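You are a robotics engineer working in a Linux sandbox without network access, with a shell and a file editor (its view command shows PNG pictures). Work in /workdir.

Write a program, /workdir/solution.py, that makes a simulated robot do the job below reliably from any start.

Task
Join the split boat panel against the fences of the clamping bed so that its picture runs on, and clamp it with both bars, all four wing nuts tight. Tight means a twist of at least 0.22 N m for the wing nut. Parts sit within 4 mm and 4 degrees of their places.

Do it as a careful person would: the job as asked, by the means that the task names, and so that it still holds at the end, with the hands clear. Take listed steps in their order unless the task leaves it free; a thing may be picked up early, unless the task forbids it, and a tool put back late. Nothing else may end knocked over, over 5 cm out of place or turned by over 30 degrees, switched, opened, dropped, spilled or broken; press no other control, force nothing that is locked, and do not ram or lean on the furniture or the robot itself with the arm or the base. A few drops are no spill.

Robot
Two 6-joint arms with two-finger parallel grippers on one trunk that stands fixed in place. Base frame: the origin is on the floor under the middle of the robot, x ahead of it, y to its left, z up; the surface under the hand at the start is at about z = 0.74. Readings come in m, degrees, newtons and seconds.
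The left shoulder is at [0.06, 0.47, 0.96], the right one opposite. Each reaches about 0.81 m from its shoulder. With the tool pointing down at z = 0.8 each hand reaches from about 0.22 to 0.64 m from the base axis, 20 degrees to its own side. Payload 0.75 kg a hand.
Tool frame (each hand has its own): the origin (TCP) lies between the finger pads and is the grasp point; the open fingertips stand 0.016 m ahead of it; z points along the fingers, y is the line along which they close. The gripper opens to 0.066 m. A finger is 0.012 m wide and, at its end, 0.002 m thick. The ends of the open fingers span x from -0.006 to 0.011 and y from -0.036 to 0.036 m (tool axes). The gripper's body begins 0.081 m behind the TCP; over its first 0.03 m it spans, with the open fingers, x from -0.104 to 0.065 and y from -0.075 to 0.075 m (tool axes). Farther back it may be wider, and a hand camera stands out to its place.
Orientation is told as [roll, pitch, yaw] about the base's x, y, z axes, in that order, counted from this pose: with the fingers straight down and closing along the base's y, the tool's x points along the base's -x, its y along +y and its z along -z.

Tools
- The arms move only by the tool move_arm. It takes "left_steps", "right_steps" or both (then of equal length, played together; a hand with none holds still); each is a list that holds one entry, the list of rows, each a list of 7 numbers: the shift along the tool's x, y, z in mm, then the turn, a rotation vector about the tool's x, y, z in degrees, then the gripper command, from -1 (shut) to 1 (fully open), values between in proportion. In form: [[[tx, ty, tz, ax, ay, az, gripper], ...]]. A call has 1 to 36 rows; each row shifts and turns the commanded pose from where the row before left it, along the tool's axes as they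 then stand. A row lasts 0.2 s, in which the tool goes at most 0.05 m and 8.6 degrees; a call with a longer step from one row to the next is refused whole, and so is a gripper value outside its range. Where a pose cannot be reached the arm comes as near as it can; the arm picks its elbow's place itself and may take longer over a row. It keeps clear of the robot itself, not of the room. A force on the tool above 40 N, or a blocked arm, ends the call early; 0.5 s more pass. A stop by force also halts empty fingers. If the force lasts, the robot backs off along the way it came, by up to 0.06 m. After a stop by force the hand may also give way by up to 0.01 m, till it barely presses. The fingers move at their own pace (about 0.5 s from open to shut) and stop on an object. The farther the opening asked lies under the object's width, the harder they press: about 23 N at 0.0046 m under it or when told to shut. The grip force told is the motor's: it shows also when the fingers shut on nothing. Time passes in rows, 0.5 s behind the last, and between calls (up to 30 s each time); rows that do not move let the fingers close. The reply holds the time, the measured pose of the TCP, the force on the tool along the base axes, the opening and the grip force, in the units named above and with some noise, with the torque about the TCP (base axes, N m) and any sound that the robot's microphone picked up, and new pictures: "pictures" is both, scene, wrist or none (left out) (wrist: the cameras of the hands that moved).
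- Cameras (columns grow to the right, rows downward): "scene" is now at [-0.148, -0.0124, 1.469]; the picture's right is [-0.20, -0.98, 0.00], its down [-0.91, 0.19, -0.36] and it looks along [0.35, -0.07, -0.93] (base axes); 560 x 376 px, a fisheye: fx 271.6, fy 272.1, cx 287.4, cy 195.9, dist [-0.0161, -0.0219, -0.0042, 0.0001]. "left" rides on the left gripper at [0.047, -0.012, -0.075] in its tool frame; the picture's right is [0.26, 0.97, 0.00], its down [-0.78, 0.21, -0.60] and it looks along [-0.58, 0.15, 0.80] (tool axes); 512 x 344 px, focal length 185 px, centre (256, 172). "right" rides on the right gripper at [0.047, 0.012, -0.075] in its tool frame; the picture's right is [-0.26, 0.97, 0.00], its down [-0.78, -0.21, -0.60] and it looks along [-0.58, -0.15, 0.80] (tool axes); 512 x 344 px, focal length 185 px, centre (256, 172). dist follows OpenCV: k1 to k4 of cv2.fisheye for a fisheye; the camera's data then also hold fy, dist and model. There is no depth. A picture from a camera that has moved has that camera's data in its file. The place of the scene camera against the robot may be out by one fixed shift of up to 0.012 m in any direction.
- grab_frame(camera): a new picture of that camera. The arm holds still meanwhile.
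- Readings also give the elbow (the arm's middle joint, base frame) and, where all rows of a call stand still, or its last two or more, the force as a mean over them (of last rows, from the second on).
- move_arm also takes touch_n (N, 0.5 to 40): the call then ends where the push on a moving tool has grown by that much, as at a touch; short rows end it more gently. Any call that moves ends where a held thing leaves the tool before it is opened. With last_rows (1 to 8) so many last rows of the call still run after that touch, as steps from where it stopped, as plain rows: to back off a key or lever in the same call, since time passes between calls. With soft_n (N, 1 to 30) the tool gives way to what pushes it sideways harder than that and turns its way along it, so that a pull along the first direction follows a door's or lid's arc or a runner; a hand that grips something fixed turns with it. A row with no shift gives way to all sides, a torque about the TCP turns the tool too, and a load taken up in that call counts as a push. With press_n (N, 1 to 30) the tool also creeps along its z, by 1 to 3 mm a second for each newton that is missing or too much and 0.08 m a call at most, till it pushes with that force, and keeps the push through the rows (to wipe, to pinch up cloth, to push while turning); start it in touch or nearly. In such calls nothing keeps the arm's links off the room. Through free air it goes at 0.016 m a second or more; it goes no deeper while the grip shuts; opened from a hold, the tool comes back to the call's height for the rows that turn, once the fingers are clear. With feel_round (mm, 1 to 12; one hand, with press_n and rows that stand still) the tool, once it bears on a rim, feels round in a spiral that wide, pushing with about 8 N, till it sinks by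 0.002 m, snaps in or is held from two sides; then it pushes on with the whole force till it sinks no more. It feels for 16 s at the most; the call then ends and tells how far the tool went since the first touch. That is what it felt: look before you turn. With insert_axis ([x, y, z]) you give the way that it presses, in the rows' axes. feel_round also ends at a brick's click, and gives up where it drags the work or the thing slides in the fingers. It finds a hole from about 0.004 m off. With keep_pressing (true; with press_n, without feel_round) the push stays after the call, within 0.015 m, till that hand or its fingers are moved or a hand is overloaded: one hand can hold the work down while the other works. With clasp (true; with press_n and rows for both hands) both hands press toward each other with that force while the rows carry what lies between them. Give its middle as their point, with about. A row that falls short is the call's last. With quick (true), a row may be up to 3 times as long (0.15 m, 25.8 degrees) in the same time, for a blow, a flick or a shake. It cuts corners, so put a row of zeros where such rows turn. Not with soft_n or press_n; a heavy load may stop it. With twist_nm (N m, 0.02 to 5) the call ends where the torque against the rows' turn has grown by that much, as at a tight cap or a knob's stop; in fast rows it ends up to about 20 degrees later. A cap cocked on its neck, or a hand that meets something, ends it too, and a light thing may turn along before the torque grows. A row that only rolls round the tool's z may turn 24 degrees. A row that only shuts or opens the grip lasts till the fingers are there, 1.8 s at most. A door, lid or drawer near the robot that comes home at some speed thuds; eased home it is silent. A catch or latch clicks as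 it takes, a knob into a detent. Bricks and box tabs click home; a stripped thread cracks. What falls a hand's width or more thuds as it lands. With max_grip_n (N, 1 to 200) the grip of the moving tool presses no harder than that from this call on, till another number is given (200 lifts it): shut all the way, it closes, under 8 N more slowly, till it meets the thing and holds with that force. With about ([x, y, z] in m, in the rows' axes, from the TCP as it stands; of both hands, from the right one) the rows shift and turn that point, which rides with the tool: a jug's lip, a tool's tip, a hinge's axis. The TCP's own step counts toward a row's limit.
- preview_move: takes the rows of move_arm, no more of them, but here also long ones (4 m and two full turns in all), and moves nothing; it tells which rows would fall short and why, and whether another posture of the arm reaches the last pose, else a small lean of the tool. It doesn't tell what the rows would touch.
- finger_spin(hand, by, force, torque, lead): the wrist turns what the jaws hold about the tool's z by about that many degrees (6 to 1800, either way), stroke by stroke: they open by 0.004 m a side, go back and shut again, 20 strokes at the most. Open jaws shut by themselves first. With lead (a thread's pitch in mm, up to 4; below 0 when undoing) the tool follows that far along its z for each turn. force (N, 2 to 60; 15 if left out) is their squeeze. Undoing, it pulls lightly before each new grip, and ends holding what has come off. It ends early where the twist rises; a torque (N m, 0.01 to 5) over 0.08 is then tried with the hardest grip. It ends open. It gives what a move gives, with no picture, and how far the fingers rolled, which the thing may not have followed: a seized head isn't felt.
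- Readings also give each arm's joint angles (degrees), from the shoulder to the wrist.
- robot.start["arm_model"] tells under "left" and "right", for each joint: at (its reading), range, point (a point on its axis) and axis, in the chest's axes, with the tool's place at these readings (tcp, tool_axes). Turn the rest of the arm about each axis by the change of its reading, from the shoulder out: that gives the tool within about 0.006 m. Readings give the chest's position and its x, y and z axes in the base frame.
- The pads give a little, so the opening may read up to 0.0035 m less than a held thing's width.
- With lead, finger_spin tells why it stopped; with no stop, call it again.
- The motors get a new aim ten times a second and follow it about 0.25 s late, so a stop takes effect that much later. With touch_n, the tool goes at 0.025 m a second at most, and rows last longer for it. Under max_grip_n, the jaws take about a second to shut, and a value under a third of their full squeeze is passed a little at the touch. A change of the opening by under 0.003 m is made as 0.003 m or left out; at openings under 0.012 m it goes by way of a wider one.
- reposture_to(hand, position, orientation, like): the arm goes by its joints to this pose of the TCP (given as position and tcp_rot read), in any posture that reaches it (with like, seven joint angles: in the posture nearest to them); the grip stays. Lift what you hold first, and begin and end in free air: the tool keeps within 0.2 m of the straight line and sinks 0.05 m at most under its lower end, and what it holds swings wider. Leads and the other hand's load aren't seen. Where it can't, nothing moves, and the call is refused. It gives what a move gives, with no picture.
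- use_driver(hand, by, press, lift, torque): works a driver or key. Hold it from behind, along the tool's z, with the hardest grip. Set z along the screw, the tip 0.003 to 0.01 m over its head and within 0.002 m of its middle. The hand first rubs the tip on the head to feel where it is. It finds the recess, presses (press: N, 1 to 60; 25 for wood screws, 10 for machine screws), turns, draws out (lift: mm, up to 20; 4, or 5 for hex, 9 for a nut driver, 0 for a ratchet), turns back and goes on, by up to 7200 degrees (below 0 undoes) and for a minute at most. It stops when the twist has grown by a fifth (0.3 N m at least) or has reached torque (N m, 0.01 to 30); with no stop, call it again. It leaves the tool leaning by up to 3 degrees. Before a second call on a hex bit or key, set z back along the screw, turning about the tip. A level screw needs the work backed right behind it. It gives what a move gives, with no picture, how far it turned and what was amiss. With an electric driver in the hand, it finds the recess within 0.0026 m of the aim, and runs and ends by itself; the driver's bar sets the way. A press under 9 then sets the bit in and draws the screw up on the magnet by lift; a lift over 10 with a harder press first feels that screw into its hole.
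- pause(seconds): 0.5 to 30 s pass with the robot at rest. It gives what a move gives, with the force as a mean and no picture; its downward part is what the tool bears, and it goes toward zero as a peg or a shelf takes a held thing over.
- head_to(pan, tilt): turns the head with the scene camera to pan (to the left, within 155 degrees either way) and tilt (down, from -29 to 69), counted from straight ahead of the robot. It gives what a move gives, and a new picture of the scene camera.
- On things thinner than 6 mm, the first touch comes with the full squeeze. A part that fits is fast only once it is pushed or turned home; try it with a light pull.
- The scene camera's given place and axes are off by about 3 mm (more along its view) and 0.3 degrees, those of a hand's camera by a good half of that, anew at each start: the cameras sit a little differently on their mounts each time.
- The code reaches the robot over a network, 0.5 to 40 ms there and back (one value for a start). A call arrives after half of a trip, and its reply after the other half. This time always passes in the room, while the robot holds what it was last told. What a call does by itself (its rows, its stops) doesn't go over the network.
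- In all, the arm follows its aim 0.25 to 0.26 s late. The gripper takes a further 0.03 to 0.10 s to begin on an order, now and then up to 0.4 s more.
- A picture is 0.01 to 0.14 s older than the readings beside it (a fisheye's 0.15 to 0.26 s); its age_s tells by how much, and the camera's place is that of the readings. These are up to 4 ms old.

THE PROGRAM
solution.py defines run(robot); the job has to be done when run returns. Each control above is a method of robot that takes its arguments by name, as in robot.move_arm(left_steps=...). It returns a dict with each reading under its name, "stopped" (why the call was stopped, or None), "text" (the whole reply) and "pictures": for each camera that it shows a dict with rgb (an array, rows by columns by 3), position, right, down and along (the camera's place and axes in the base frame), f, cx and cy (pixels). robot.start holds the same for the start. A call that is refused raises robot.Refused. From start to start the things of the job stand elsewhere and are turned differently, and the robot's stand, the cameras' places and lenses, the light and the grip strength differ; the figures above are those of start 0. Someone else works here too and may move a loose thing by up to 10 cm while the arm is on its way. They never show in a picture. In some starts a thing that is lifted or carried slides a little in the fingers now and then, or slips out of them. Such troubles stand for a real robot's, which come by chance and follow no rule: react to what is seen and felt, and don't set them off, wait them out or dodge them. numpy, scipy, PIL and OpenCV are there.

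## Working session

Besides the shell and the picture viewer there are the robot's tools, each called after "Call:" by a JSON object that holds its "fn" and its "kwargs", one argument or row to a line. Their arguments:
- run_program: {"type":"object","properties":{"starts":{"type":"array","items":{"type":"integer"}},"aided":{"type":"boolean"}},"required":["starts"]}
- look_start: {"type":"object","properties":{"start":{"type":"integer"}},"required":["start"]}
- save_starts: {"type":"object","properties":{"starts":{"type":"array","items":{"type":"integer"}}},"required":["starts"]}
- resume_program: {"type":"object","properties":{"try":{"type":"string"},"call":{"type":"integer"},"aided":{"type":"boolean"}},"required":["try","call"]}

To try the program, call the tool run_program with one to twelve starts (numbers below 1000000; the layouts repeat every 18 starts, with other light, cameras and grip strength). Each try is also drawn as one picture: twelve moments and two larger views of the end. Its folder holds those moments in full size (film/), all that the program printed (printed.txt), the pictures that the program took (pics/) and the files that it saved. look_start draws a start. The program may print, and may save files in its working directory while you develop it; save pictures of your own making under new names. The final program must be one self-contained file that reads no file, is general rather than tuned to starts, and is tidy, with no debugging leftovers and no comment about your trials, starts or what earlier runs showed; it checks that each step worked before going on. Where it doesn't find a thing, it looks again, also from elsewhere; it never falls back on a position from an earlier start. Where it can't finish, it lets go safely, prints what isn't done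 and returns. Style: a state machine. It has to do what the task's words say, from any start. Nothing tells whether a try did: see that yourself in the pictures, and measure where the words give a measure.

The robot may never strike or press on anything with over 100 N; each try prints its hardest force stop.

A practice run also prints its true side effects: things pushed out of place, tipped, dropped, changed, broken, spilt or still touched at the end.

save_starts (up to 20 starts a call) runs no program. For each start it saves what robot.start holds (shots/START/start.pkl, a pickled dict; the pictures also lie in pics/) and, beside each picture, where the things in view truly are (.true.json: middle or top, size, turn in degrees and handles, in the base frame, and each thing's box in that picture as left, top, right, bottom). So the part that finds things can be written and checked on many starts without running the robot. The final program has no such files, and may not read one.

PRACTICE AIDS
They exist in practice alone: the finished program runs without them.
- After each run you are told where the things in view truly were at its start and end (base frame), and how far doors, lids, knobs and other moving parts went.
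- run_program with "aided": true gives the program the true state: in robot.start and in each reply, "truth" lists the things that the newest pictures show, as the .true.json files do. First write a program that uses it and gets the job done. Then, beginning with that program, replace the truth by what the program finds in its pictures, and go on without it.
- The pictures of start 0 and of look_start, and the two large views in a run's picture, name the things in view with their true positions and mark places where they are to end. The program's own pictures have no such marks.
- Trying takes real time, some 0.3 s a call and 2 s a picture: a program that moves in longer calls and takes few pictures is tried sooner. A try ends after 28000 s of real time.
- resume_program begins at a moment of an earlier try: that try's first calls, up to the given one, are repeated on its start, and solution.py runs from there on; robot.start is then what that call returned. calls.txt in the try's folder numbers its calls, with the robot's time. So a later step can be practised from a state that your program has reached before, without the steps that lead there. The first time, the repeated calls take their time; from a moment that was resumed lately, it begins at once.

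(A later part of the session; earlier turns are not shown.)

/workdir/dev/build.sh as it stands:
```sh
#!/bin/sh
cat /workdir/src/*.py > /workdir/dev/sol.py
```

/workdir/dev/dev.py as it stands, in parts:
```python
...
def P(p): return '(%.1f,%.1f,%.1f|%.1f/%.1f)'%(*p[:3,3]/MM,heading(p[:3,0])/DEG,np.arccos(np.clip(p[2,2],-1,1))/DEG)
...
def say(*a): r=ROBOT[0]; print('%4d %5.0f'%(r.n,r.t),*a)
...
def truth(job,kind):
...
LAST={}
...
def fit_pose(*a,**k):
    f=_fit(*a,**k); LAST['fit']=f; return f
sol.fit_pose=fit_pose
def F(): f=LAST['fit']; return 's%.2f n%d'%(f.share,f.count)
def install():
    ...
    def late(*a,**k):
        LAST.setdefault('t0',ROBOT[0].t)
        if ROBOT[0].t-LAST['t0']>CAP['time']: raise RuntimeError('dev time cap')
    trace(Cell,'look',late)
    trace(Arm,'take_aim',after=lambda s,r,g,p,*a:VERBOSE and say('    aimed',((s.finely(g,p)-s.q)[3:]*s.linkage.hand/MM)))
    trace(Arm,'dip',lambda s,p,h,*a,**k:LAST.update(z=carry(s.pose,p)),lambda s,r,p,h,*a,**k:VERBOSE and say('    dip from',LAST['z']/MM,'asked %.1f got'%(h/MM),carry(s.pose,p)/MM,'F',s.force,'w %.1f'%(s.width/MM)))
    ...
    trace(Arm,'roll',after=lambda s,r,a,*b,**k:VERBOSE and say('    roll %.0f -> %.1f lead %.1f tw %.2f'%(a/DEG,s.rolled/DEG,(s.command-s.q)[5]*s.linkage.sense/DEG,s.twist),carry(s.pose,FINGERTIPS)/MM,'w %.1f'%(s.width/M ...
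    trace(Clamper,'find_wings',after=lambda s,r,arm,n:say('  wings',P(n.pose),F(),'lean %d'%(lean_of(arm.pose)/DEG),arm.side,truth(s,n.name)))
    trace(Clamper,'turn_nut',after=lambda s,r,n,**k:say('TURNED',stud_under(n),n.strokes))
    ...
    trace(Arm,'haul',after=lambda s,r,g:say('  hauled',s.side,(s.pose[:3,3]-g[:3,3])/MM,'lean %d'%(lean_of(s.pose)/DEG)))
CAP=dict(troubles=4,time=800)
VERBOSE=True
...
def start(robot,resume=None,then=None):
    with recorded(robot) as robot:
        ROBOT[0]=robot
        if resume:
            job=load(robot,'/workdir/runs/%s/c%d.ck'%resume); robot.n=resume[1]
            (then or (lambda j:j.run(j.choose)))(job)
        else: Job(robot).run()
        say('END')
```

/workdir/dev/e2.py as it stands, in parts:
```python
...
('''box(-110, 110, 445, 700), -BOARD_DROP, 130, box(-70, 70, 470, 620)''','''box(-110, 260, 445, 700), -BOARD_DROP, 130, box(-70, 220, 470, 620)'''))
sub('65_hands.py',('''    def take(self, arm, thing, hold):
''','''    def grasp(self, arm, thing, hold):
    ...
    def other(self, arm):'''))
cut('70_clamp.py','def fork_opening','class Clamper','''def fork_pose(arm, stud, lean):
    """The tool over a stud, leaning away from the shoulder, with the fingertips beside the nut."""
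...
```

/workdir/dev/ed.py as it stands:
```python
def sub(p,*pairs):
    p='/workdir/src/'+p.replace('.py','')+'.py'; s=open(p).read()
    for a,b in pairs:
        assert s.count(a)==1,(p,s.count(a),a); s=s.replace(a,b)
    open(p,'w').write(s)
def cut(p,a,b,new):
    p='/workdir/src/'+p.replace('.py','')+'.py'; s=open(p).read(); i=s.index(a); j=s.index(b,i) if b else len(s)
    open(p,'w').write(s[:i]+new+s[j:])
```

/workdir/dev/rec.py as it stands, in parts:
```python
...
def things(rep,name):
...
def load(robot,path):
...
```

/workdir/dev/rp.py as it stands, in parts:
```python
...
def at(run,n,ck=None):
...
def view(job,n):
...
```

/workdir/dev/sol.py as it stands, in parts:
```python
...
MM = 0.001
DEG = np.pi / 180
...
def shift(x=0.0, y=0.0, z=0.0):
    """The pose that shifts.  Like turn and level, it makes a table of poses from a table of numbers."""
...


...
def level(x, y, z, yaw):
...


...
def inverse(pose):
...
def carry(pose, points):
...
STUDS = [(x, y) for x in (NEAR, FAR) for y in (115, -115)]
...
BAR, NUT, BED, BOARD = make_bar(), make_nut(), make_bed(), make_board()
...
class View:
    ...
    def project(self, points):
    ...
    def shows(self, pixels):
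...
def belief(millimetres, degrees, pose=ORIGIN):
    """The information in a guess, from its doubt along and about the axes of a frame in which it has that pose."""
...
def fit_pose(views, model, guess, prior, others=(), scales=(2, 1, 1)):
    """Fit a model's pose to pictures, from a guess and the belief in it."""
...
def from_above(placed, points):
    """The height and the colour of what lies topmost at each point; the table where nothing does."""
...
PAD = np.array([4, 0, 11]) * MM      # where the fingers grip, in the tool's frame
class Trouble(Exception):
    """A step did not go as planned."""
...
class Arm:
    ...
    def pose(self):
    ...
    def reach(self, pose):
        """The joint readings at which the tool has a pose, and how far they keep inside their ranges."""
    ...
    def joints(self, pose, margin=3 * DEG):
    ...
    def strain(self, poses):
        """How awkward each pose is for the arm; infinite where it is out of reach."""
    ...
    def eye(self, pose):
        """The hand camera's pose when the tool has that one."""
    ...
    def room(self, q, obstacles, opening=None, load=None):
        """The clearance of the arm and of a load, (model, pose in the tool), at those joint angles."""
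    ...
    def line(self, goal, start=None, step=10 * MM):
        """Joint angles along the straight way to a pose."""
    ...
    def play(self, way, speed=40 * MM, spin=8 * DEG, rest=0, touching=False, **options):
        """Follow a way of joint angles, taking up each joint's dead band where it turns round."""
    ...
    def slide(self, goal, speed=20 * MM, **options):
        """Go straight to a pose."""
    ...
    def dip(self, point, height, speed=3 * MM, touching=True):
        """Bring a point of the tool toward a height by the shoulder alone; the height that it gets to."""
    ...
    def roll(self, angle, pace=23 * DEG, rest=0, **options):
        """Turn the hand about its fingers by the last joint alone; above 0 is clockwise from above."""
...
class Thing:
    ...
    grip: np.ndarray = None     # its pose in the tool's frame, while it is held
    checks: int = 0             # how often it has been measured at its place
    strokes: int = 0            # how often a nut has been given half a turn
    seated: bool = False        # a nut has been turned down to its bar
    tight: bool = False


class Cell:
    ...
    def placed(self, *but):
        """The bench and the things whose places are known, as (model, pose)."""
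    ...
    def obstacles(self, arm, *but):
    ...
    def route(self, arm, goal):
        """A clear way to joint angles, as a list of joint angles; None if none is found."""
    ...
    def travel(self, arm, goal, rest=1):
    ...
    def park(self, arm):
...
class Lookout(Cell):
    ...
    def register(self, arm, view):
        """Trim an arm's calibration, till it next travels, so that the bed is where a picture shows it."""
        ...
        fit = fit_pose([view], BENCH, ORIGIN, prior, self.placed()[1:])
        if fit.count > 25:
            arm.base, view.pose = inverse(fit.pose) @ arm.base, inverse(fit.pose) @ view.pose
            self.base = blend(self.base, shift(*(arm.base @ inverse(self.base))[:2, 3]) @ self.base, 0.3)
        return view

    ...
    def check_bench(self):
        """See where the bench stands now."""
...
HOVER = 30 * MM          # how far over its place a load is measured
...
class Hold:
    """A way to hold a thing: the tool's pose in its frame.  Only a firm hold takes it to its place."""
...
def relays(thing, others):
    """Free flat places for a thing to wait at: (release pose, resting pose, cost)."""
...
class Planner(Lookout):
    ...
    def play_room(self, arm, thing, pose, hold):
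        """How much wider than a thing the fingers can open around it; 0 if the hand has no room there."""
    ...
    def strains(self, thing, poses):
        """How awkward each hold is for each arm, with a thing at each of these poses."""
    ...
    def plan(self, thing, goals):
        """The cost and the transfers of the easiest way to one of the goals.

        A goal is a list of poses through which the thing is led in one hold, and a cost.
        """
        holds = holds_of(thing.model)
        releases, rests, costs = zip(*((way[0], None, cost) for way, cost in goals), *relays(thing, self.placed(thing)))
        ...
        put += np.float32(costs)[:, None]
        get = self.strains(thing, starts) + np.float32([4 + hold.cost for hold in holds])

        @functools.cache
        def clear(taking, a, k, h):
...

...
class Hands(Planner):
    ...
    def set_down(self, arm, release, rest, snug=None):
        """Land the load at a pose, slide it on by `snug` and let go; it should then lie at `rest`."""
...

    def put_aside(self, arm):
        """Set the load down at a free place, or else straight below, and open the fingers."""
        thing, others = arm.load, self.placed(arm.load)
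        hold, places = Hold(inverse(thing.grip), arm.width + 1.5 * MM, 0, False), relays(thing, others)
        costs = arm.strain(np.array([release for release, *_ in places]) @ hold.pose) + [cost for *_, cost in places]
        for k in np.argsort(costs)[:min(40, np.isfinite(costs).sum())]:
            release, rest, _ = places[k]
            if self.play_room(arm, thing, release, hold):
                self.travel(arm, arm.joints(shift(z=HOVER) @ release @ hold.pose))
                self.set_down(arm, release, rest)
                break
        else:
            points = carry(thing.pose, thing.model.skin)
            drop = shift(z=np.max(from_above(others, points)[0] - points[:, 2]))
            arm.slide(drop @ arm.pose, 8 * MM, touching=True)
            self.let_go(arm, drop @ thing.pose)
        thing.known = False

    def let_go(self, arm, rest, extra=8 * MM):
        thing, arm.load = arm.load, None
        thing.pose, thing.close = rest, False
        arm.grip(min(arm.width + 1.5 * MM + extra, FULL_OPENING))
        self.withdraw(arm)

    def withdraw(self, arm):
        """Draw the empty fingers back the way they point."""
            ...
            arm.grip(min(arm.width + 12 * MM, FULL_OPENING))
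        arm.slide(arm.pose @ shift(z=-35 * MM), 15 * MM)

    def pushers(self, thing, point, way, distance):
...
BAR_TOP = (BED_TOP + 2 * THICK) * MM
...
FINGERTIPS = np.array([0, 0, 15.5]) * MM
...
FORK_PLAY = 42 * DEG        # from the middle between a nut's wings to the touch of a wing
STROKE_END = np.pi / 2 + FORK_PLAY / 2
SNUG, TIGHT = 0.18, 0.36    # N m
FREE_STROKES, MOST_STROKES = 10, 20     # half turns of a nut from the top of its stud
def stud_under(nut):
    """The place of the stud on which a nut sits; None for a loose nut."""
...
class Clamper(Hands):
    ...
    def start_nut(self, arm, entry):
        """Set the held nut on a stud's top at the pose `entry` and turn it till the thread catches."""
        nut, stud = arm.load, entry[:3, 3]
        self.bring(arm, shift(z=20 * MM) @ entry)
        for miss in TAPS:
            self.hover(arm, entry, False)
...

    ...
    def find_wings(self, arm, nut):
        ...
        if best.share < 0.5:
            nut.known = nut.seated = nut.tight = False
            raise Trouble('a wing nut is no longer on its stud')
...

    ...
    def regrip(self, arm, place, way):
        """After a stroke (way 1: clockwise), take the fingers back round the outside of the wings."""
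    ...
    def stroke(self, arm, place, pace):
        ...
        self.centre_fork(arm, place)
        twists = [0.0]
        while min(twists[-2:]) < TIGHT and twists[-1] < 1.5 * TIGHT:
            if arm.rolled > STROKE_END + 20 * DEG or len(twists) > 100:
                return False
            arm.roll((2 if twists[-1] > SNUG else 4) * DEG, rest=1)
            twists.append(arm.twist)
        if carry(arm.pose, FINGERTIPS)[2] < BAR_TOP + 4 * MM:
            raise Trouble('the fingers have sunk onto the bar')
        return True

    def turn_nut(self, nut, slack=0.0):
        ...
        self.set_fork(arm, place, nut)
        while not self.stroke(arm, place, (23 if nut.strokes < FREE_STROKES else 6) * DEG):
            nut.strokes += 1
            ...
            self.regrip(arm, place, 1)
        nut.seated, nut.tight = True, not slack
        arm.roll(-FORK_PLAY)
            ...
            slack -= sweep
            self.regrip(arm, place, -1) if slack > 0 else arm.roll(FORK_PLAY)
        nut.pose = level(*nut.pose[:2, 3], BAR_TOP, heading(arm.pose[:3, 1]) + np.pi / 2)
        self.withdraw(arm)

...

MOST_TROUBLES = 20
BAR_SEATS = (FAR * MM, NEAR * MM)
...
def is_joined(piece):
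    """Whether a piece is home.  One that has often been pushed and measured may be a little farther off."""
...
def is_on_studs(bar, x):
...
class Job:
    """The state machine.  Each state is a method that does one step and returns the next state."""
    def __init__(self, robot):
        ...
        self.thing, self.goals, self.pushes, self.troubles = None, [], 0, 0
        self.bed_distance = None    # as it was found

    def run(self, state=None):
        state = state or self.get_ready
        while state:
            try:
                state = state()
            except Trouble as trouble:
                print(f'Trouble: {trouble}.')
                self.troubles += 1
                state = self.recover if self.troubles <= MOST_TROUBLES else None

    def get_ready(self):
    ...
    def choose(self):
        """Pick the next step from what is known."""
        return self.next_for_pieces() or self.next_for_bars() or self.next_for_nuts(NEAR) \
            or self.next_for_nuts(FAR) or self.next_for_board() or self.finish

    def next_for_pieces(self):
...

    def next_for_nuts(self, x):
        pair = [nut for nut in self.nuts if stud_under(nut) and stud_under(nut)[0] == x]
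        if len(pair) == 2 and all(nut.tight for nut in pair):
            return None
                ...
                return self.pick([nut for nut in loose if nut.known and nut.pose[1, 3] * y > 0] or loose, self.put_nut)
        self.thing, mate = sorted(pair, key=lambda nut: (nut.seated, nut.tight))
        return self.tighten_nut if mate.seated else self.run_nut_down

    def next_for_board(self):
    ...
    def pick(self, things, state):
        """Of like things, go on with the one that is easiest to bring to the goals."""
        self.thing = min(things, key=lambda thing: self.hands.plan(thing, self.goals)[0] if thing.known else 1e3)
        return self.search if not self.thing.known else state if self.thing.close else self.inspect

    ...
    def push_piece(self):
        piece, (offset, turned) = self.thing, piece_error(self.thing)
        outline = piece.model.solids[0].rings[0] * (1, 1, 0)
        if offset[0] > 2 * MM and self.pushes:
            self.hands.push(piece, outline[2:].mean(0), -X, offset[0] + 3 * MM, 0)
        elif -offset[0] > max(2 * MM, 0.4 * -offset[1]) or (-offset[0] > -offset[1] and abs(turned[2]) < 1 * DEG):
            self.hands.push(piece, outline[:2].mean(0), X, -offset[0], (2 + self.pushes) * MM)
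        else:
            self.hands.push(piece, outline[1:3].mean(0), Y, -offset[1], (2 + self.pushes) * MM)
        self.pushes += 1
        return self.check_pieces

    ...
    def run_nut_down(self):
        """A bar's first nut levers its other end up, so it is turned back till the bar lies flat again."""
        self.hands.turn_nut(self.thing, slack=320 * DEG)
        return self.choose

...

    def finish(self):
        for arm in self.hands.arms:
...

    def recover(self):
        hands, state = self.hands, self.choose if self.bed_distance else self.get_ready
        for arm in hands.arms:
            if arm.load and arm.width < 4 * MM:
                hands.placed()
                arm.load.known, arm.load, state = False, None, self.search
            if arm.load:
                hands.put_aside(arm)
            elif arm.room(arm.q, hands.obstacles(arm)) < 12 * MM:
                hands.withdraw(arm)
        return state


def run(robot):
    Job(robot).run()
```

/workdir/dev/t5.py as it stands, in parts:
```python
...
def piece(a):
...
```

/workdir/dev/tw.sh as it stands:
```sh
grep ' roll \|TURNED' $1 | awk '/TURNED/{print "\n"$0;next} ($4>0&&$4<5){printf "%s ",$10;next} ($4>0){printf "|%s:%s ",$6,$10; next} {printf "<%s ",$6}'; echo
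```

```bash
cd /workdir; f=runs/030_start41/out.txt; grep -v ' roll \|settle\|torque grew' $f | cut -c1-200;  sh dev/tw.sh $f; tail -28 $f | cut -c1-100
```

```text
 410   668   register [ 0.26  0.57  0.45  0.07 -0.   -0.03] s0.69 n179
 410   668   wings (-55.0,115.2,67.6|-178.9/0.1) s0.87 n110 lean 5 right  TRUE (-150,1,12|3/0) (-55,115,79|1/0)
 476   794 TURNED (-55, 115) 12
 478   797   register [-0.43 -0.92 -0.32  0.08 -0.01  0.13] s0.80 n224
 478   797   wings (-54.6,-114.9,67.1|165.4/0.2) s0.90 n111 lean 1 right  TRUE (-150,2,12|3/0) (-55,-115,79|-14/0)
 532   900 TURNED (-55, -115) 11
 534   907   register [-0.24 -0.32  0.34  0.16  0.01 -0.05] s0.68 n183
 534   907   wings (-54.5,114.5,65.6|85.9/1.0) s0.48 n53 lean 5 right  TRUE (-150,2,12|3/0) (-56,115,72|86/0)
 550   926 TURNED (-55, 115) 12
 552   930   register [-0.25 -0.62 -0.19  0.02 -0.04  0.16] s0.85 n225
 552   930   wings (-53.5,-115.5,64.9|-24.1/0.7) s0.82 n105 lean 0 right  TRUE (-150,2,12|3/0) (-55,-115,72|-24/0)
 582   958  TRUE (-149,2,12|3/0) (-55,-115,72|-34/0)  TRUE (-55,-1,50|91/0) (56,-1,50|90/0)
 584   960   register [-0.29 -0.31  0.38  0.19 -0.01 -0.07] s0.70 n190
 584   960   wings (-54.4,114.6,65.7|78.5/1.0) s0.46 n50 lean 5 right  TRUE (-149,2,12|3/0) (-55,115,72|78/0)
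 631  1007  TRUE (-150,3,12|3/0) (-54,116,72|43/0)  TRUE (-55,0,50|90/0) (56,0,50|90/0)
 631  1007 END
real 952 cpu 5
|110.0:0.06 <-110.4 |110.6:0.09 <-110.4 |110.7:0.06 <-110.1 |109.6:0.07 <-110.3 |109.6:0.02 <-110.8 |109.9:0.03 <-110.3 |109.9:0.06 <-110.4 |110.1:0.06 <-110.2 |110.8:0.02 <-110.3 |110.8:0.01 <-110.1 |110.6:0.08 <-110.4 |110.6:0.07 <-110.0 |92.7:0.06 0.22 0.23 0.28 0.27 0.25 0.24 0.26 0.28 0.32 0.36 0.35 0.32 0.33 0.34 0.42 0.42 <85.2 <-110.8 |109.8:-0.02 <-96.8 |-56.1:-0.01 
 476   794 TURNED (-55, 115) 12
|110.6:0.05 <-110.6 |110.1:0.08 <-110.4 |109.9:0.04 <-110.4 |110.1:0.04 <-110.8 |110.7:0.08 <-110.3 |109.9:0.09 <-110.7 |110.1:0.07 <-110.4 |110.3:0.04 <-110.5 |109.7:0.10 <-110.5 |110.4:0.07 <-110.7 |110.4:0.04 <-110.3 |79.4:0.04 0.26 0.28 0.29 0.28 0.29 0.32 0.34 0.36 0.35 0.36 0.41 <61.6 
 532   900 TURNED (-55, -115) 11
|11.8:-0.04 0.19 0.45 0.44 <-21.4 
 550   926 TURNED (-55, 115) 12
|-104.6:0.02 -0.00 -0.03 0.10 -0.01 0.01 0.01 0.03 0.03 0.08 0.11 0.11 0.13 0.22 0.43 0.48 0.54 0.55 0.54 0.60 <-107.3 |-7.1:0.09 0.05 0.02 0.03 0.03 0.02 0.01 0.02 0.04 0.04 0.03 0.07 0.06 0.22 0.46 0.62 0.62 0.69 0.73 0.80 0.80 0.71 0.73 0.85 0.94 1.05 1.03 1.14 1.23 1.23 1.29 1.31 1.31 1.39 1.48 1.53 1.60 <24.0 
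 604   982     roll 2 -> 18.2 lead 1.3 tw 0.22 [-53.71 114.13  70.  ] w 28.9
 605   983     roll 2 -> 19.2 lead 2.3 tw 0.46 [-53.5  114.13  69.9 ] w 29.4
 606   984     roll 2 -> 20.9 lead 2.6 tw 0.62 [-53.61 114.12  69.79] w 29.8
 607   985     roll 2 -> 22.6 lead 3.0 tw 0.62 [-53.59 114.12  69.8 ] w 29.8
 608   986     roll 2 -> 24.5 lead 3.1 tw 0.69 [-53.6  114.02  69.7 ] w 29.9
 609   987     roll 2 -> 26.3 lead 3.2 tw 0.73 [-53.58 114.02  69.71] w 30.0
 610   988     roll 2 -> 28.0 lead 3.5 tw 0.80 [-53.59 114.    69.69] w 30.1
 611   989     roll 2 -> 30.1 lead 3.4 tw 0.80 [-53.55 114.09  69.72] w 30.2
 612   990     roll 2 -> 32.6 lead 2.9 tw 0.71 [-53.9  114.    69.59] w 31.0
 613   991     roll 2 -> 34.6 lead 3.0 tw 0.73 [-54.13 113.85  69.65] w 31.7
 614   992     roll 2 -> 35.6 lead 4.0 tw 0.85 [-54.   113.99  69.68] w 31.8
 615   993     roll 2 -> 37.6 lead 4.0 tw 0.94 [-53.89 114.06  69.68] w 31.8
 616   994     roll 2 -> 39.1 lead 4.5 tw 1.05 [-54.27 113.98  69.6 ] w 31.8
 617   995     roll 2 -> 41.0 lead 4.6 tw 1.03 [-54.3  113.96  69.66] w 32.0
 618   996     roll 2 -> 42.9 lead 4.7 tw 1.14 [-54.28 113.97  69.69] w 32.2
 619   997     roll 2 -> 44.9 lead 4.7 tw 1.23 [-54.17 114.09  69.71] w 32.2
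 620   998     roll 2 -> 46.6 lead 4.9 tw 1.23 [-54.07 114.2   69.71] w 32.2
 621   999     roll 2 -> 48.3 lead 5.3 tw 1.29 [-54.18 114.19  69.7 ] w 32.2
 622  1000     roll 2 -> 50.3 lead 5.3 tw 1.31 [-54.19 114.17  69.69] w 32.2
 623  1000     roll 2 -> 52.1 lead 5.4 tw 1.31 [-54.18 114.09  69.69] w 32.2
 624  1001     roll 2 -> 53.9 lead 5.7 tw 1.39 [-54.29 114.08  69.68] w 32.2
 625  1002     roll 2 -> 55.4 lead 6.2 tw 1.48 [-54.17 114.3   69.7 ] w 32.2
 626  1003     roll 2 -> 57.3 lead 6.3 tw 1.53 [-54.28 114.29  69.7 ] w 32.2
 627  1004     roll 2 -> 59.3 lead 6.3 tw 1.60 [-54.38 114.08  69.49] w 32.2
 628  1005     roll -42 -> 24.0 lead -0.5 tw -0.01 [-55.11 114.32  67.69] w 27.6
 631  1007  TRUE (-150,3,12|3/0) (-54,116,72|43/0)  TRUE (-55,0,50|90/0) (56,0,50|90/0)
 631  1007 END
real 952 cpu 5
```

```bash
cd /workdir/dev; grep -h ' register ' ../runs/*/out.txt | grep -o 's0\.[0-9]* n[0-9]*' | sort | head -12 | tr '\n' ';'; cat > e.py <<'EOF'
from ed import *
sub('70_clamp',("SNUG, TIGHT = 0.18, 0.36    # N m","SNUG, TIGHT = 0.22, 0.5     # N m"),
("""        twists = [0.0]
        while min(twists[-2:]) < TIGHT and twists[-1] < 1.5 * TIGHT:
            if arm.rolled > STROKE_END + 20 * DEG or len(twists) > 100:
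                return False
            arm.roll((2 if twists[-1] > SNUG else 4) * DEG, rest=1)
            twists.append(arm.twist)
        if carry(arm.pose, FINGERTIPS)[2] < BAR_TOP + 4 * MM:
            raise Trouble('the fingers have sunk onto the bar')
        return True
""","""        for _ in range(int((STROKE_END - arm.rolled) / (4 * DEG)) + 8):
            arm.roll(4 * DEG, rest=1)
            if arm.twist > TIGHT:
                if carry(arm.pose, FINGERTIPS)[2] < BAR_TOP + 4 * MM:
                    raise Trouble('the fingers have sunk onto the bar')
                return True
        return False
"""),("FREE_STROKES else 6)","FREE_STROKES else 8)"),
("nut.seated, nut.tight = True, not slack","nut.seatings, nut.tight = nut.seatings + 1, not slack"),
("nut.known = nut.seated = nut.tight = False","nut.known = False"),
("""            self.regrip(arm, place, -1) if slack > 0 else arm.roll(FORK_PLAY)
""","""            if slack > 0:
                self.regrip(arm, place, -1)
            else:
                arm.roll(FORK_PLAY)
"""),
("""        nut, stud = arm.load, entry[:3, 3]
""","""        nut, stud = arm.load, entry[:3, 3]
        nut.strokes, nut.seatings, nut.tight = 0, 0, False
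"""))
sub('50_cell',("    seated: bool = False        # a nut has been turned down to its bar\n","    seatings: int = 0           # how often a nut has been turned till it was tight\n"),
("    checks: int = 0 ","    troubles: int = 0           # how often a step with it has gone wrong\n    checks: int = 0 "))
sub('55_keep',("""        if fit.count > 25:
            arm.base""","""        if fit.count > 25:
            if fit.share < 0.25:
                raise Trouble('the bed is not where it should be')
            arm.base"""))
sub('60_plan',("""        get = self.strains(thing, starts) + np.float32([4 + hold.cost for hold in holds])
""","""        get = self.strains(thing, starts) + np.float32([4 + hold.cost for hold in holds])
        get += np.clip(thing.troubles - 1, 0, 3) * np.random.default_rng(thing.troubles).random(get[:, :1].shape)
"""),("""        A goal is a list of poses through which the thing is led in one hold, and a cost.
""","""        A goal is a list of poses through which the thing is led in one hold, and a cost.
        After repeated troubles with a thing, chance has a say, so that other holds are tried.
"""))
cut('65_hands',"    def put_aside(self, arm):","    def let_go(",'''    def put_aside(self, arm):
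        """Set the load down at a free place; whether there is one in reach."""
        thing, others = arm.load, self.placed(arm.load)
        hold, places = Hold(inverse(thing.grip), arm.width + 1.5 * MM, 0, False), relays(thing, others)
        costs = arm.strain(np.array([release for release, *_ in places]) @ hold.pose) + [cost for *_, cost in places]
        for k in np.argsort(costs)[:min(40, np.isfinite(costs).sum())]:
            release, rest, _ = places[k]
            above = arm.joints(shift(z=HOVER) @ release @ hold.pose)
            if self.play_room(arm, thing, release, hold) and self.route(arm, above):
                self.travel(arm, above)
                self.set_down(arm, release, rest)
                return True
        return False

    def put_down(self, arm):
        """Lower the load onto what is beneath it, and let go."""
        others, points = self.placed(arm.load), carry(arm.load.pose, arm.load.model.skin)
        gap = np.min(points[:, 2] - from_above(others, points)[0])
        arm.dip(PAD, carry(arm.pose, PAD)[2] - gap - 2 * MM, 8 * MM)
        self.let_go(arm, arm.pose @ arm.load.grip)

''')
sub('65_hands',("""        arm.slide(arm.pose @ shift(z=-35 * MM), 15 * MM)
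""","""        try:
            way = arm.line(arm.pose @ shift(z=-35 * MM))
        except Trouble:
            way = [arm.q - np.eye(6)[1] * 4 * DEG]
        if arm.play(way, 15 * MM)['stopped']:
            raise Trouble(f'the {arm.side} hand is caught')
"""))
sub('90_job',("MOST_TROUBLES = 20","MOST_TROUBLES = 25"),
("""        self.bed_distance = None    # as it was found

    def run(self, state=None):
        state = state or self.get_ready
        while state:
            try:
                state = state()
            except Trouble as trouble:
                print(f'Trouble: {trouble}.')
                self.troubles += 1
                state = self.recover if self.troubles <= MOST_TROUBLES else None
""","""        self.bed_distance = None    # as it was found
        self.state, self.failed = self.get_ready, None

    def run(self):
        while self.state:
            try:
                self.state = self.state()
            except (Trouble, self.hands.robot.Refused) as trouble:
                print(f'Trouble: {trouble}.')
                self.troubles += 1
                self.failed, self.state = self.state, self.recover if self.troubles < MOST_TROUBLES + 4 else self.report
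"""),
("""        return self.next_for_pieces() or""","""        if self.troubles >= MOST_TROUBLES:
            return self.next_for_board() or self.finish
        return self.next_for_pieces() or"""),
("all(nut.tight for nut in pair)","all(nut.seatings > 1 for nut in pair)"),
("""    def next_for_nuts(self, x):
""","""    def next_for_nuts(self, x):
        \"\"\"A bar's two nuts are put on, and then turned tight by turns, each of them twice.\"\"\"
"""),
("(nut.seated, nut.tight)","(nut.seatings, nut.tight)"),("if mate.seated else","if mate.seatings else"),
("slack=320 * DEG","slack=290 * DEG"),
("""        \"\"\"Of like things, go on with the one that is easiest to bring to the goals.\"\"\"
        self.thing = min(things, key=lambda thing: self.hands.plan(thing, self.goals)[0] if thing.known else 1e3)
""","""        \"\"\"Of like things, go on with one that is in the board's way, else with the easiest to bring to the goals.\"\"\"
        def cost(thing):
            if not thing.known:
                return 1e3
            return self.hands.plan(thing, self.goals)[0] + thing.troubles - 20 * (thing.pose[0, 3] < BOARD.low[0])

        self.thing = min(things, key=cost) if len(things) > 1 else things[0]
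"""),
("""        outline = piece.model.solids[0].rings[0] * (1, 1, 0)
        if offset[0] > 2 * MM and self.pushes:""","""        outline = piece.model.solids[0].rings[0] * (1, 1, 0)
        self.pushes += 1
        if offset[0] > 2 * MM and self.pushes > 1:"""),
("-offset[0], (2 + self.pushes) * MM)","-offset[0], (1 + self.pushes) * MM)"),
("""-offset[1], (2 + self.pushes) * MM)
        self.pushes += 1
""","""-offset[1], (1 + self.pushes) * MM)
"""))
cut('90_job',"    def finish(self):","def run(robot):",'''    def recover(self):
        """After a trouble: empty the hands, bring them clear, and doubt what was believed."""
        hands = self.hands
        for arm in hands.arms:
            if thing := arm.load:
                hands.placed()
                if arm.width < 4 * MM:
                    arm.load = None
                elif self.failed == self.recover or not hands.put_aside(arm):
                    hands.put_down(arm)
                thing.known = False
            if arm.room(arm.q, hands.obstacles(arm)) < 12 * MM:
                hands.withdraw(arm)
        if self.bed_distance is None:
            return self.get_ready if self.troubles < MOST_TROUBLES else self.report
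        self.thing.close, self.thing.troubles = False, self.thing.troubles + 1
        if self.failed != self.recover:
            hands.check_bench()
        return self.choose if self.thing.known or self.troubles >= MOST_TROUBLES else self.search

    def finish(self):
        for arm in self.hands.arms:
            self.hands.park(arm)
        return self.report

    def report(self):
        lacks = [f'the {piece.name} is not joined' for piece in self.pieces if not (piece.known and is_joined(piece))]
        lacks += ['a bar is not on its studs' for x in BAR_SEATS if not any(is_on_studs(bar, x) for bar in self.bars)]
        lacks += ['a wing nut is not tight' for nut in self.nuts if not (stud_under(nut) and nut.tight)]
        if self.bed_distance and self.next_for_board():
            lacks.append('the work board is not back in its place')
        print('Not done: ' + '; '.join(lacks) + '.' if lacks else 'The panel is joined and clamped.')


''')
EOF
python3 e.py && sh build.sh
python3 - <<'EOF'
s=open('/workdir/dev/dev.py').read()
s=s.replace("(then or (lambda j:j.run(j.choose)))(job)","job.state=job.choose; job.failed=None\n            (then or Job.run)(job)")
s=s.replace("after=lambda s,r,arm,n:say('  wings',P(n.pose),F(),","after=lambda s,r,arm,n:say('  wings',P(n.pose),'s%.2f'%max(LAST['shares'][-12:]),")
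s=s.replace("LAST['fit']=f; return f","LAST['fit']=f; LAST.setdefault('shares',[]).append(f.share); return f")
s=s.replace("CAP=dict(troubles=4,time=800)","CAP=dict(troubles=7,time=2300)")
open('/workdir/dev/dev.py','w').write(s)
EOF
cat rp.py; cat ../src/30_vision.py | sed -n 60,170p
```

```text
s0.12 n43;s0.16 n60;s0.45 n54;s0.53 n252;s0.53 n76;s0.54 n199;s0.55 n285;s0.55 n89;s0.56 n119;s0.56 n271;s0.57 n150;s0.57 n239;"dev-only: replays the replies of an earlier run, for looking into the vision"
import dev, json
from dev import *
class Replay(Rec):
    def __init__(s,run,n=0):
        s.run='/workdir/runs/'+run; s.log={x[0]:x for x in pickle.load(open(s.run+'/log.pkl','rb'))[1]}; s.n=n; s.t=0; s.truth={}
        calls=[k for k,x in sorted(s.log.items()) if x[1] in('grab_frame','head_to')]; files=sorted(glob.glob(s.run+'/pics/*.png'),key=lambda f:int(os.path.basename(f).split('_')[0]))
        s.files=dict(zip(calls[::-1],files[::-1]))
    def reply(s,n):
        _,name,kw,r=s.log[n]; r={**(s.log[max(k for k in s.log if k<=n and 'time_s' in s.log[k][3])][3]),**r}; r['pictures']={}; s.t=r.get('time_s',0)
        for f in [s.files[n]] if n in s.files else []:
            side=f[:-4].split('_')[-1]; p=json.load(open(f[:-4]+'.json')); p['rgb']=cv2.imread(f)[...,::-1].copy(); r['pictures'][side]=p
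        if r.get('truth') and r['pictures']:
            t=r['truth']; t=t['things'] if isinstance(t,dict) else t
            for k in {x['name'] for x in t}: s.truth[k]=[x for x in t if x['name']==k]
        return r
    def __getattr__(s,name):
        def g(**kw):
            s.n+=1; assert s.log[s.n][1]==name,(s.n,name,s.log[s.n][1]); return s.reply(s.n)
        return g
def at(run,n,ck=None):
    "the job of the last checkpoint before call n, with the arms as at call n"
    r=Replay(run,n); ROBOT[0]=r
    ck=ck or max(k for k in (int(os.path.basename(f)[1:-3]) for f in glob.glob(r.run+'/c*.ck')) if k<=n)
    job=load(r,r.run+'/c%d.ck'%ck)
    for a in job.hands.arms: a.take(r.reply(n))
    return job
def view(job,n):
    r=ROBOT[0]; rep=r.reply(n); side=list(rep['pictures'])[0]; arm=job.hands.arms[side=='right']; arm.take(rep); r.n=n-1
    return arm,job.hands.look(arm)
def looks(run,a,b):
    r=Replay(run); return [n for n in range(a,b+1) if n in r.log and r.log[n][1]=='grab_frame']
def show(ims,cols=2,scale=1): cv2.imwrite('/workdir/v/a.png',mont([np.ascontiguousarray(i[::-1,::-1]) for i in ims],cols,scale))
    return np.log(colours + 14.0) @ TONE_MIX


def changes(colours, cues):
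    """How the tones change along short lines of colours."""
    return np.diff(colours, axis=-2) / (colours.mean(-2, keepdims=True) + 14) @ TONE_MIX @ cues


@dataclass
class Edges:
    """Points on a model's edges, and the lines in one picture on which they were seen."""
    points: np.ndarray
    pixels: np.ndarray
    normals: np.ndarray
    quality: np.ndarray

    def misfit(self, view, relative):
        """Each point's distance in pixels from its line, and how that changes with the model's pose."""
        local = carry(relative, self.points)
        error = np.sum((view.pixels(local) - self.pixels) * self.normals, 1)
        pull = np.c_[self.normals, -np.sum(self.normals * local[:, :2], 1) / local[:, 2]]
        pull = pull * (view.focal[0] / local[:, 2:]) @ relative[:3, :3]
        return error, np.c_[pull, np.cross(self.points, pull)]


def find_edges(view, model, pose, others, scale, reach=6):
    """Look for a model's edges within reach * scale pixels of where they should show.

    The colours across each edge are worked out from the models and slid along the picture's.
    """
    origin = view.pose[:3, 3]
    points = carry(pose, model.points)
    sight = points - origin
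    facing = np.einsum('nkj,nj->nk', model.faces, unit(sight) @ pose[:3, :3]) < 0
    pixels = view.project(points)
    along = view.project(points + model.tangents @ pose[:3, :3].T * model.steps[:, None]) - pixels
    wanted = facing.any(1) & ~(model.smooth & facing.all(1)) & (sight @ view.pose[:3, 2] > 0.02)
    wanted &= view.shows(pixels) & (model.ranks < np.linalg.norm(along, axis=1) / (2.5 * scale))
    placed = [(model, pose), *others]
    kept = np.flatnonzero(wanted)
    kept = kept[cast(placed, origin, unit(sight[kept]))[0] > np.linalg.norm(sight[kept], axis=1) - 1.5 * MM]
    along = unit(along[kept])
    normals = along[:, ::-1] * (-1, 1)

    def across(count):
        steps = (np.arange(count) - (count - 1) / 2) * 0.5 * scale
        return pixels[kept, None] + steps[:, None] * normals[:, None]

    clear = view.shows(across(14)[:, [0, -1]]).all(1)
    kept, along, normals = kept[clear], along[clear], normals[clear]
    if not len(kept):
        return Edges(np.zeros((0, 3)), np.zeros((0, 2)), np.zeros((0, 2)), np.zeros(0))
    drawn = cast(placed, origin, view.rays(across(20)))[1].reshape(len(kept), 20, 3)
    drawn = changes(cv2.GaussianBlur(drawn, (7, 1), 1.5)[:, 2:-2], model.cues)
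    line = across(16 + 4 * reach)
    blur = 0.55 * scale
    seen = sum(view.sample(line + k * scale * along[:, None], blur) for k in (-1, 0, 1)) / 3
    seen = changes(np.lib.stride_tricks.sliding_window_view(seen, 16, axis=1).swapaxes(2, 3), model.cues)
    window = np.hanning(19)[2:-2]
    strength = np.einsum('nkc,nkc,k->cn', drawn, drawn, window)[..., None]
    match = np.einsum('nkc,nskc,k->cns', drawn, seen, window)
    if model.shiny:
        match = np.hypot(match[0] / np.sqrt(strength[0] + 2e-4), match[2].clip(0) / np.sqrt(strength[2] + 2e-4))
    else:
        match = match.sum(0) / np.sqrt(strength.sum(0) + 1e-3)
    match /= np.sqrt(np.einsum('nskc,nskc,k->ns', seen, seen, window) + 1e-3)
    slides = np.arange(-2 * reach, 2 * reach + 1)
    best = np.clip((match - 0.15 * (slides / (2 * reach)) ** 2).argmax(1), 1, 4 * reach - 1)
    before, peak, after = (match[np.arange(len(kept)), best + k] for k in (-1, 0, 1))
    slide = slides[best] + np.clip(0.5 * (before - after) / np.minimum(before - 2 * peak + after, -1e-6), -1, 1)
    plain = strength.sum((0, 2)) > 2e-3
    return Edges(model.points[kept][plain], (pixels[kept] + normals * (0.5 * scale * slide)[:, None])[plain],
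                 normals[plain], np.clip((peak[plain] - 0.45) / 0.35, 0, 1))


@dataclass
class Fit:
    """A fitted pose, the share and number of edge points that bear it out, and its information."""
    pose: np.ndarray
    share: float
    count: float
    information: np.ndarray
    worth: float = 0.0


def belief(millimetres, degrees, pose=ORIGIN):
    """The information in a guess, from its doubt along and about the axes of a frame in which it has that pose."""
    lever = np.cross(pose[:3, 3], pose[:3, :3].T).T
    motion = np.block([[pose[:3, :3], lever], [np.zeros((3, 3)), pose[:3, :3]]])
    weighted = motion / np.r_[np.ones(3) * millimetres * MM, np.ones(3) * degrees * DEG][:, None]
    return weighted.T @ weighted


def fit_pose(views, model, guess, prior, others=(), scales=(2, 1, 1)):
    """Fit a model's pose to pictures, from a guess and the belief in it."""
    pose = guess
    for number, scale in enumerate(scales):
        reach = 6 if number < len(scales) - 1 else 3
        found = [(view, find_edges(view, model, pose, others, scale, reach)) for view in views]
        quality = np.concatenate([edges.quality for _, edges in found])
        for tolerance in np.array([4, 3, 2, 1.5, 1, 0.7, 0.7]) * scale:
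            parts = [edges.misfit(view, inverse(view.pose) @ pose) for view, edges in found]
            error, slope = (np.concatenate(part) for part in zip(*parts))
            weight = quality / (1 + (error / tolerance) ** 2) ** 2
            information = slope.T @ (slope * weight[:, None]) / (1.5 * scale) ** 2
            pull = slope.T @ (error * weight) / (1.5 * scale) ** 2 + prior @ to_six(inverse(guess) @ pose)
            pose = pose @ to_pose(-np.linalg.solve(information + prior, pull))
    count = np.sum(quality * (np.abs(error) < 1.2 * scales[-1]))
    return Fit(pose, count / max(len(error), 1), count, information)
```

```bash
cd /workdir/dev; grep ' register ' ../runs/*/out.txt | grep 's0\.[1-4]' | cut -c1-150; cat > t1.py <<'EOF'
from rp import *
import sol
for run,ns in (('029_start41',(410,462,599,697,753,859)),):
  for n in ns:
    job=at(run,n); h=job.hands; arm,v=view(job,n); v=h.register(arm,v); out=[]
    for x,y in np.array(STUDS)*MM:
        if not v.shows(v.project(np.array([[x,y,.07]])))[0]: continue
        others=[(m,p) for m,p in h.placed() if m is not NUT]
        fits=[sol.fit_pose([v], NUT, level(x, y, BAR_TOP + height * MM, yaw * DEG), belief((1, 1, 2), (2, 2, 15)), others, (3, 2, 1, 1)) for yaw in range(0, 180, 30) for height in (1, 6)]
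        b=max(fits,key=lambda f:f.share); out.append('%s %.2f n%d'%(P(b.pose),b.share,b.count))
    print(n,*out,sep='\n   '); print(truth(h,'wing nut'))
EOF
python3 t1.py | grep -v register
```

```text
../runs/019_start41/out.txt: 180   295   register [-0.24 -0.04  0.    0.04  0.02 -0.05] s0.45 n54
../runs/021_start41/out.txt: 420   711   register [-2.9  -0.89  2.09  0.24  0.53 -0.44] s0.16 n60
../runs/021_start41/out.txt: 424   714   register [-1.9  -0.28 -0.   -0.07  0.3  -0.07] s0.12 n43
410
   (-55.0,115.4,67.5|1.8/0.4) 0.87 n110
 TRUE (-150,1,12|3/0) (-55,115,79|1/0) (-55,-115,79|-14/0)
462
   (-54.7,-114.8,67.6|165.1/0.4) 0.91 n115
 TRUE (-150,1,12|3/0) (-55,115,71|-170/0) (-55,-115,79|-14/0)
599
   (-54.3,115.1,61.4|9.7/1.0) 0.88 n110
 TRUE (-150,2,12|3/0) (-54,116,71|-170/1) (-55,-115,77|-35/0)
697
   (-54.5,115.2,59.6|10.2/0.3) 0.80 n65
   (55.3,115.1,67.0|16.0/0.2) 0.95 n122
 TRUE (54,115,79|17/0) (-56,114,71|-169/1) (-54,-116,77|-34/0)
753
   (55.8,-115.2,66.6|165.3/0.9) 0.88 n114
 TRUE (54,115,72|-37/0) (56,-115,79|-14/0) (-56,115,71|-169/1) (-54,-115,77|-34/0)
859
   (-54.5,115.5,59.6|10.3/0.6) 0.77 n62
   (55.8,115.3,61.2|143.1/0.2) 0.84 n103
 TRUE (54,116,72|-36/0) (-56,115,71|-169/1) (-54,-115,77|-34/0)
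```

```bash
cd /workdir; cp -r src src_bak3; cat > solution.py <<'EOF'
import sys; sys.path.insert(0,'/workdir/dev')
import dev
def run(robot):
    dev.start(robot)
EOF
cat > dev/sm.sh <<'EOF'
# summary of runs: sh dev/sm.sh 031 042
for n in $(seq -f %03g $1 $2); do for d in /workdir/runs/${n}_*; do s=${d##*start}; echo "== ${d##*/} L$((s%18)) $(tail -1 $d/out.txt) T=$(grep -c TURNED $d/out.txt)"; grep -A1 'Trouble:' $d/out.txt | grep -v '^--' | grep -v '^sol' | awk '/^Trouble/{t=$0;next} {print "  ",$1,$2,t}' | cut -c1-150; grep 'Error\|END\|Not done\|joined and' $d/out.txt | grep -v raise| cut -c1-200; done; done
EOF
```

```text
(no output)
```

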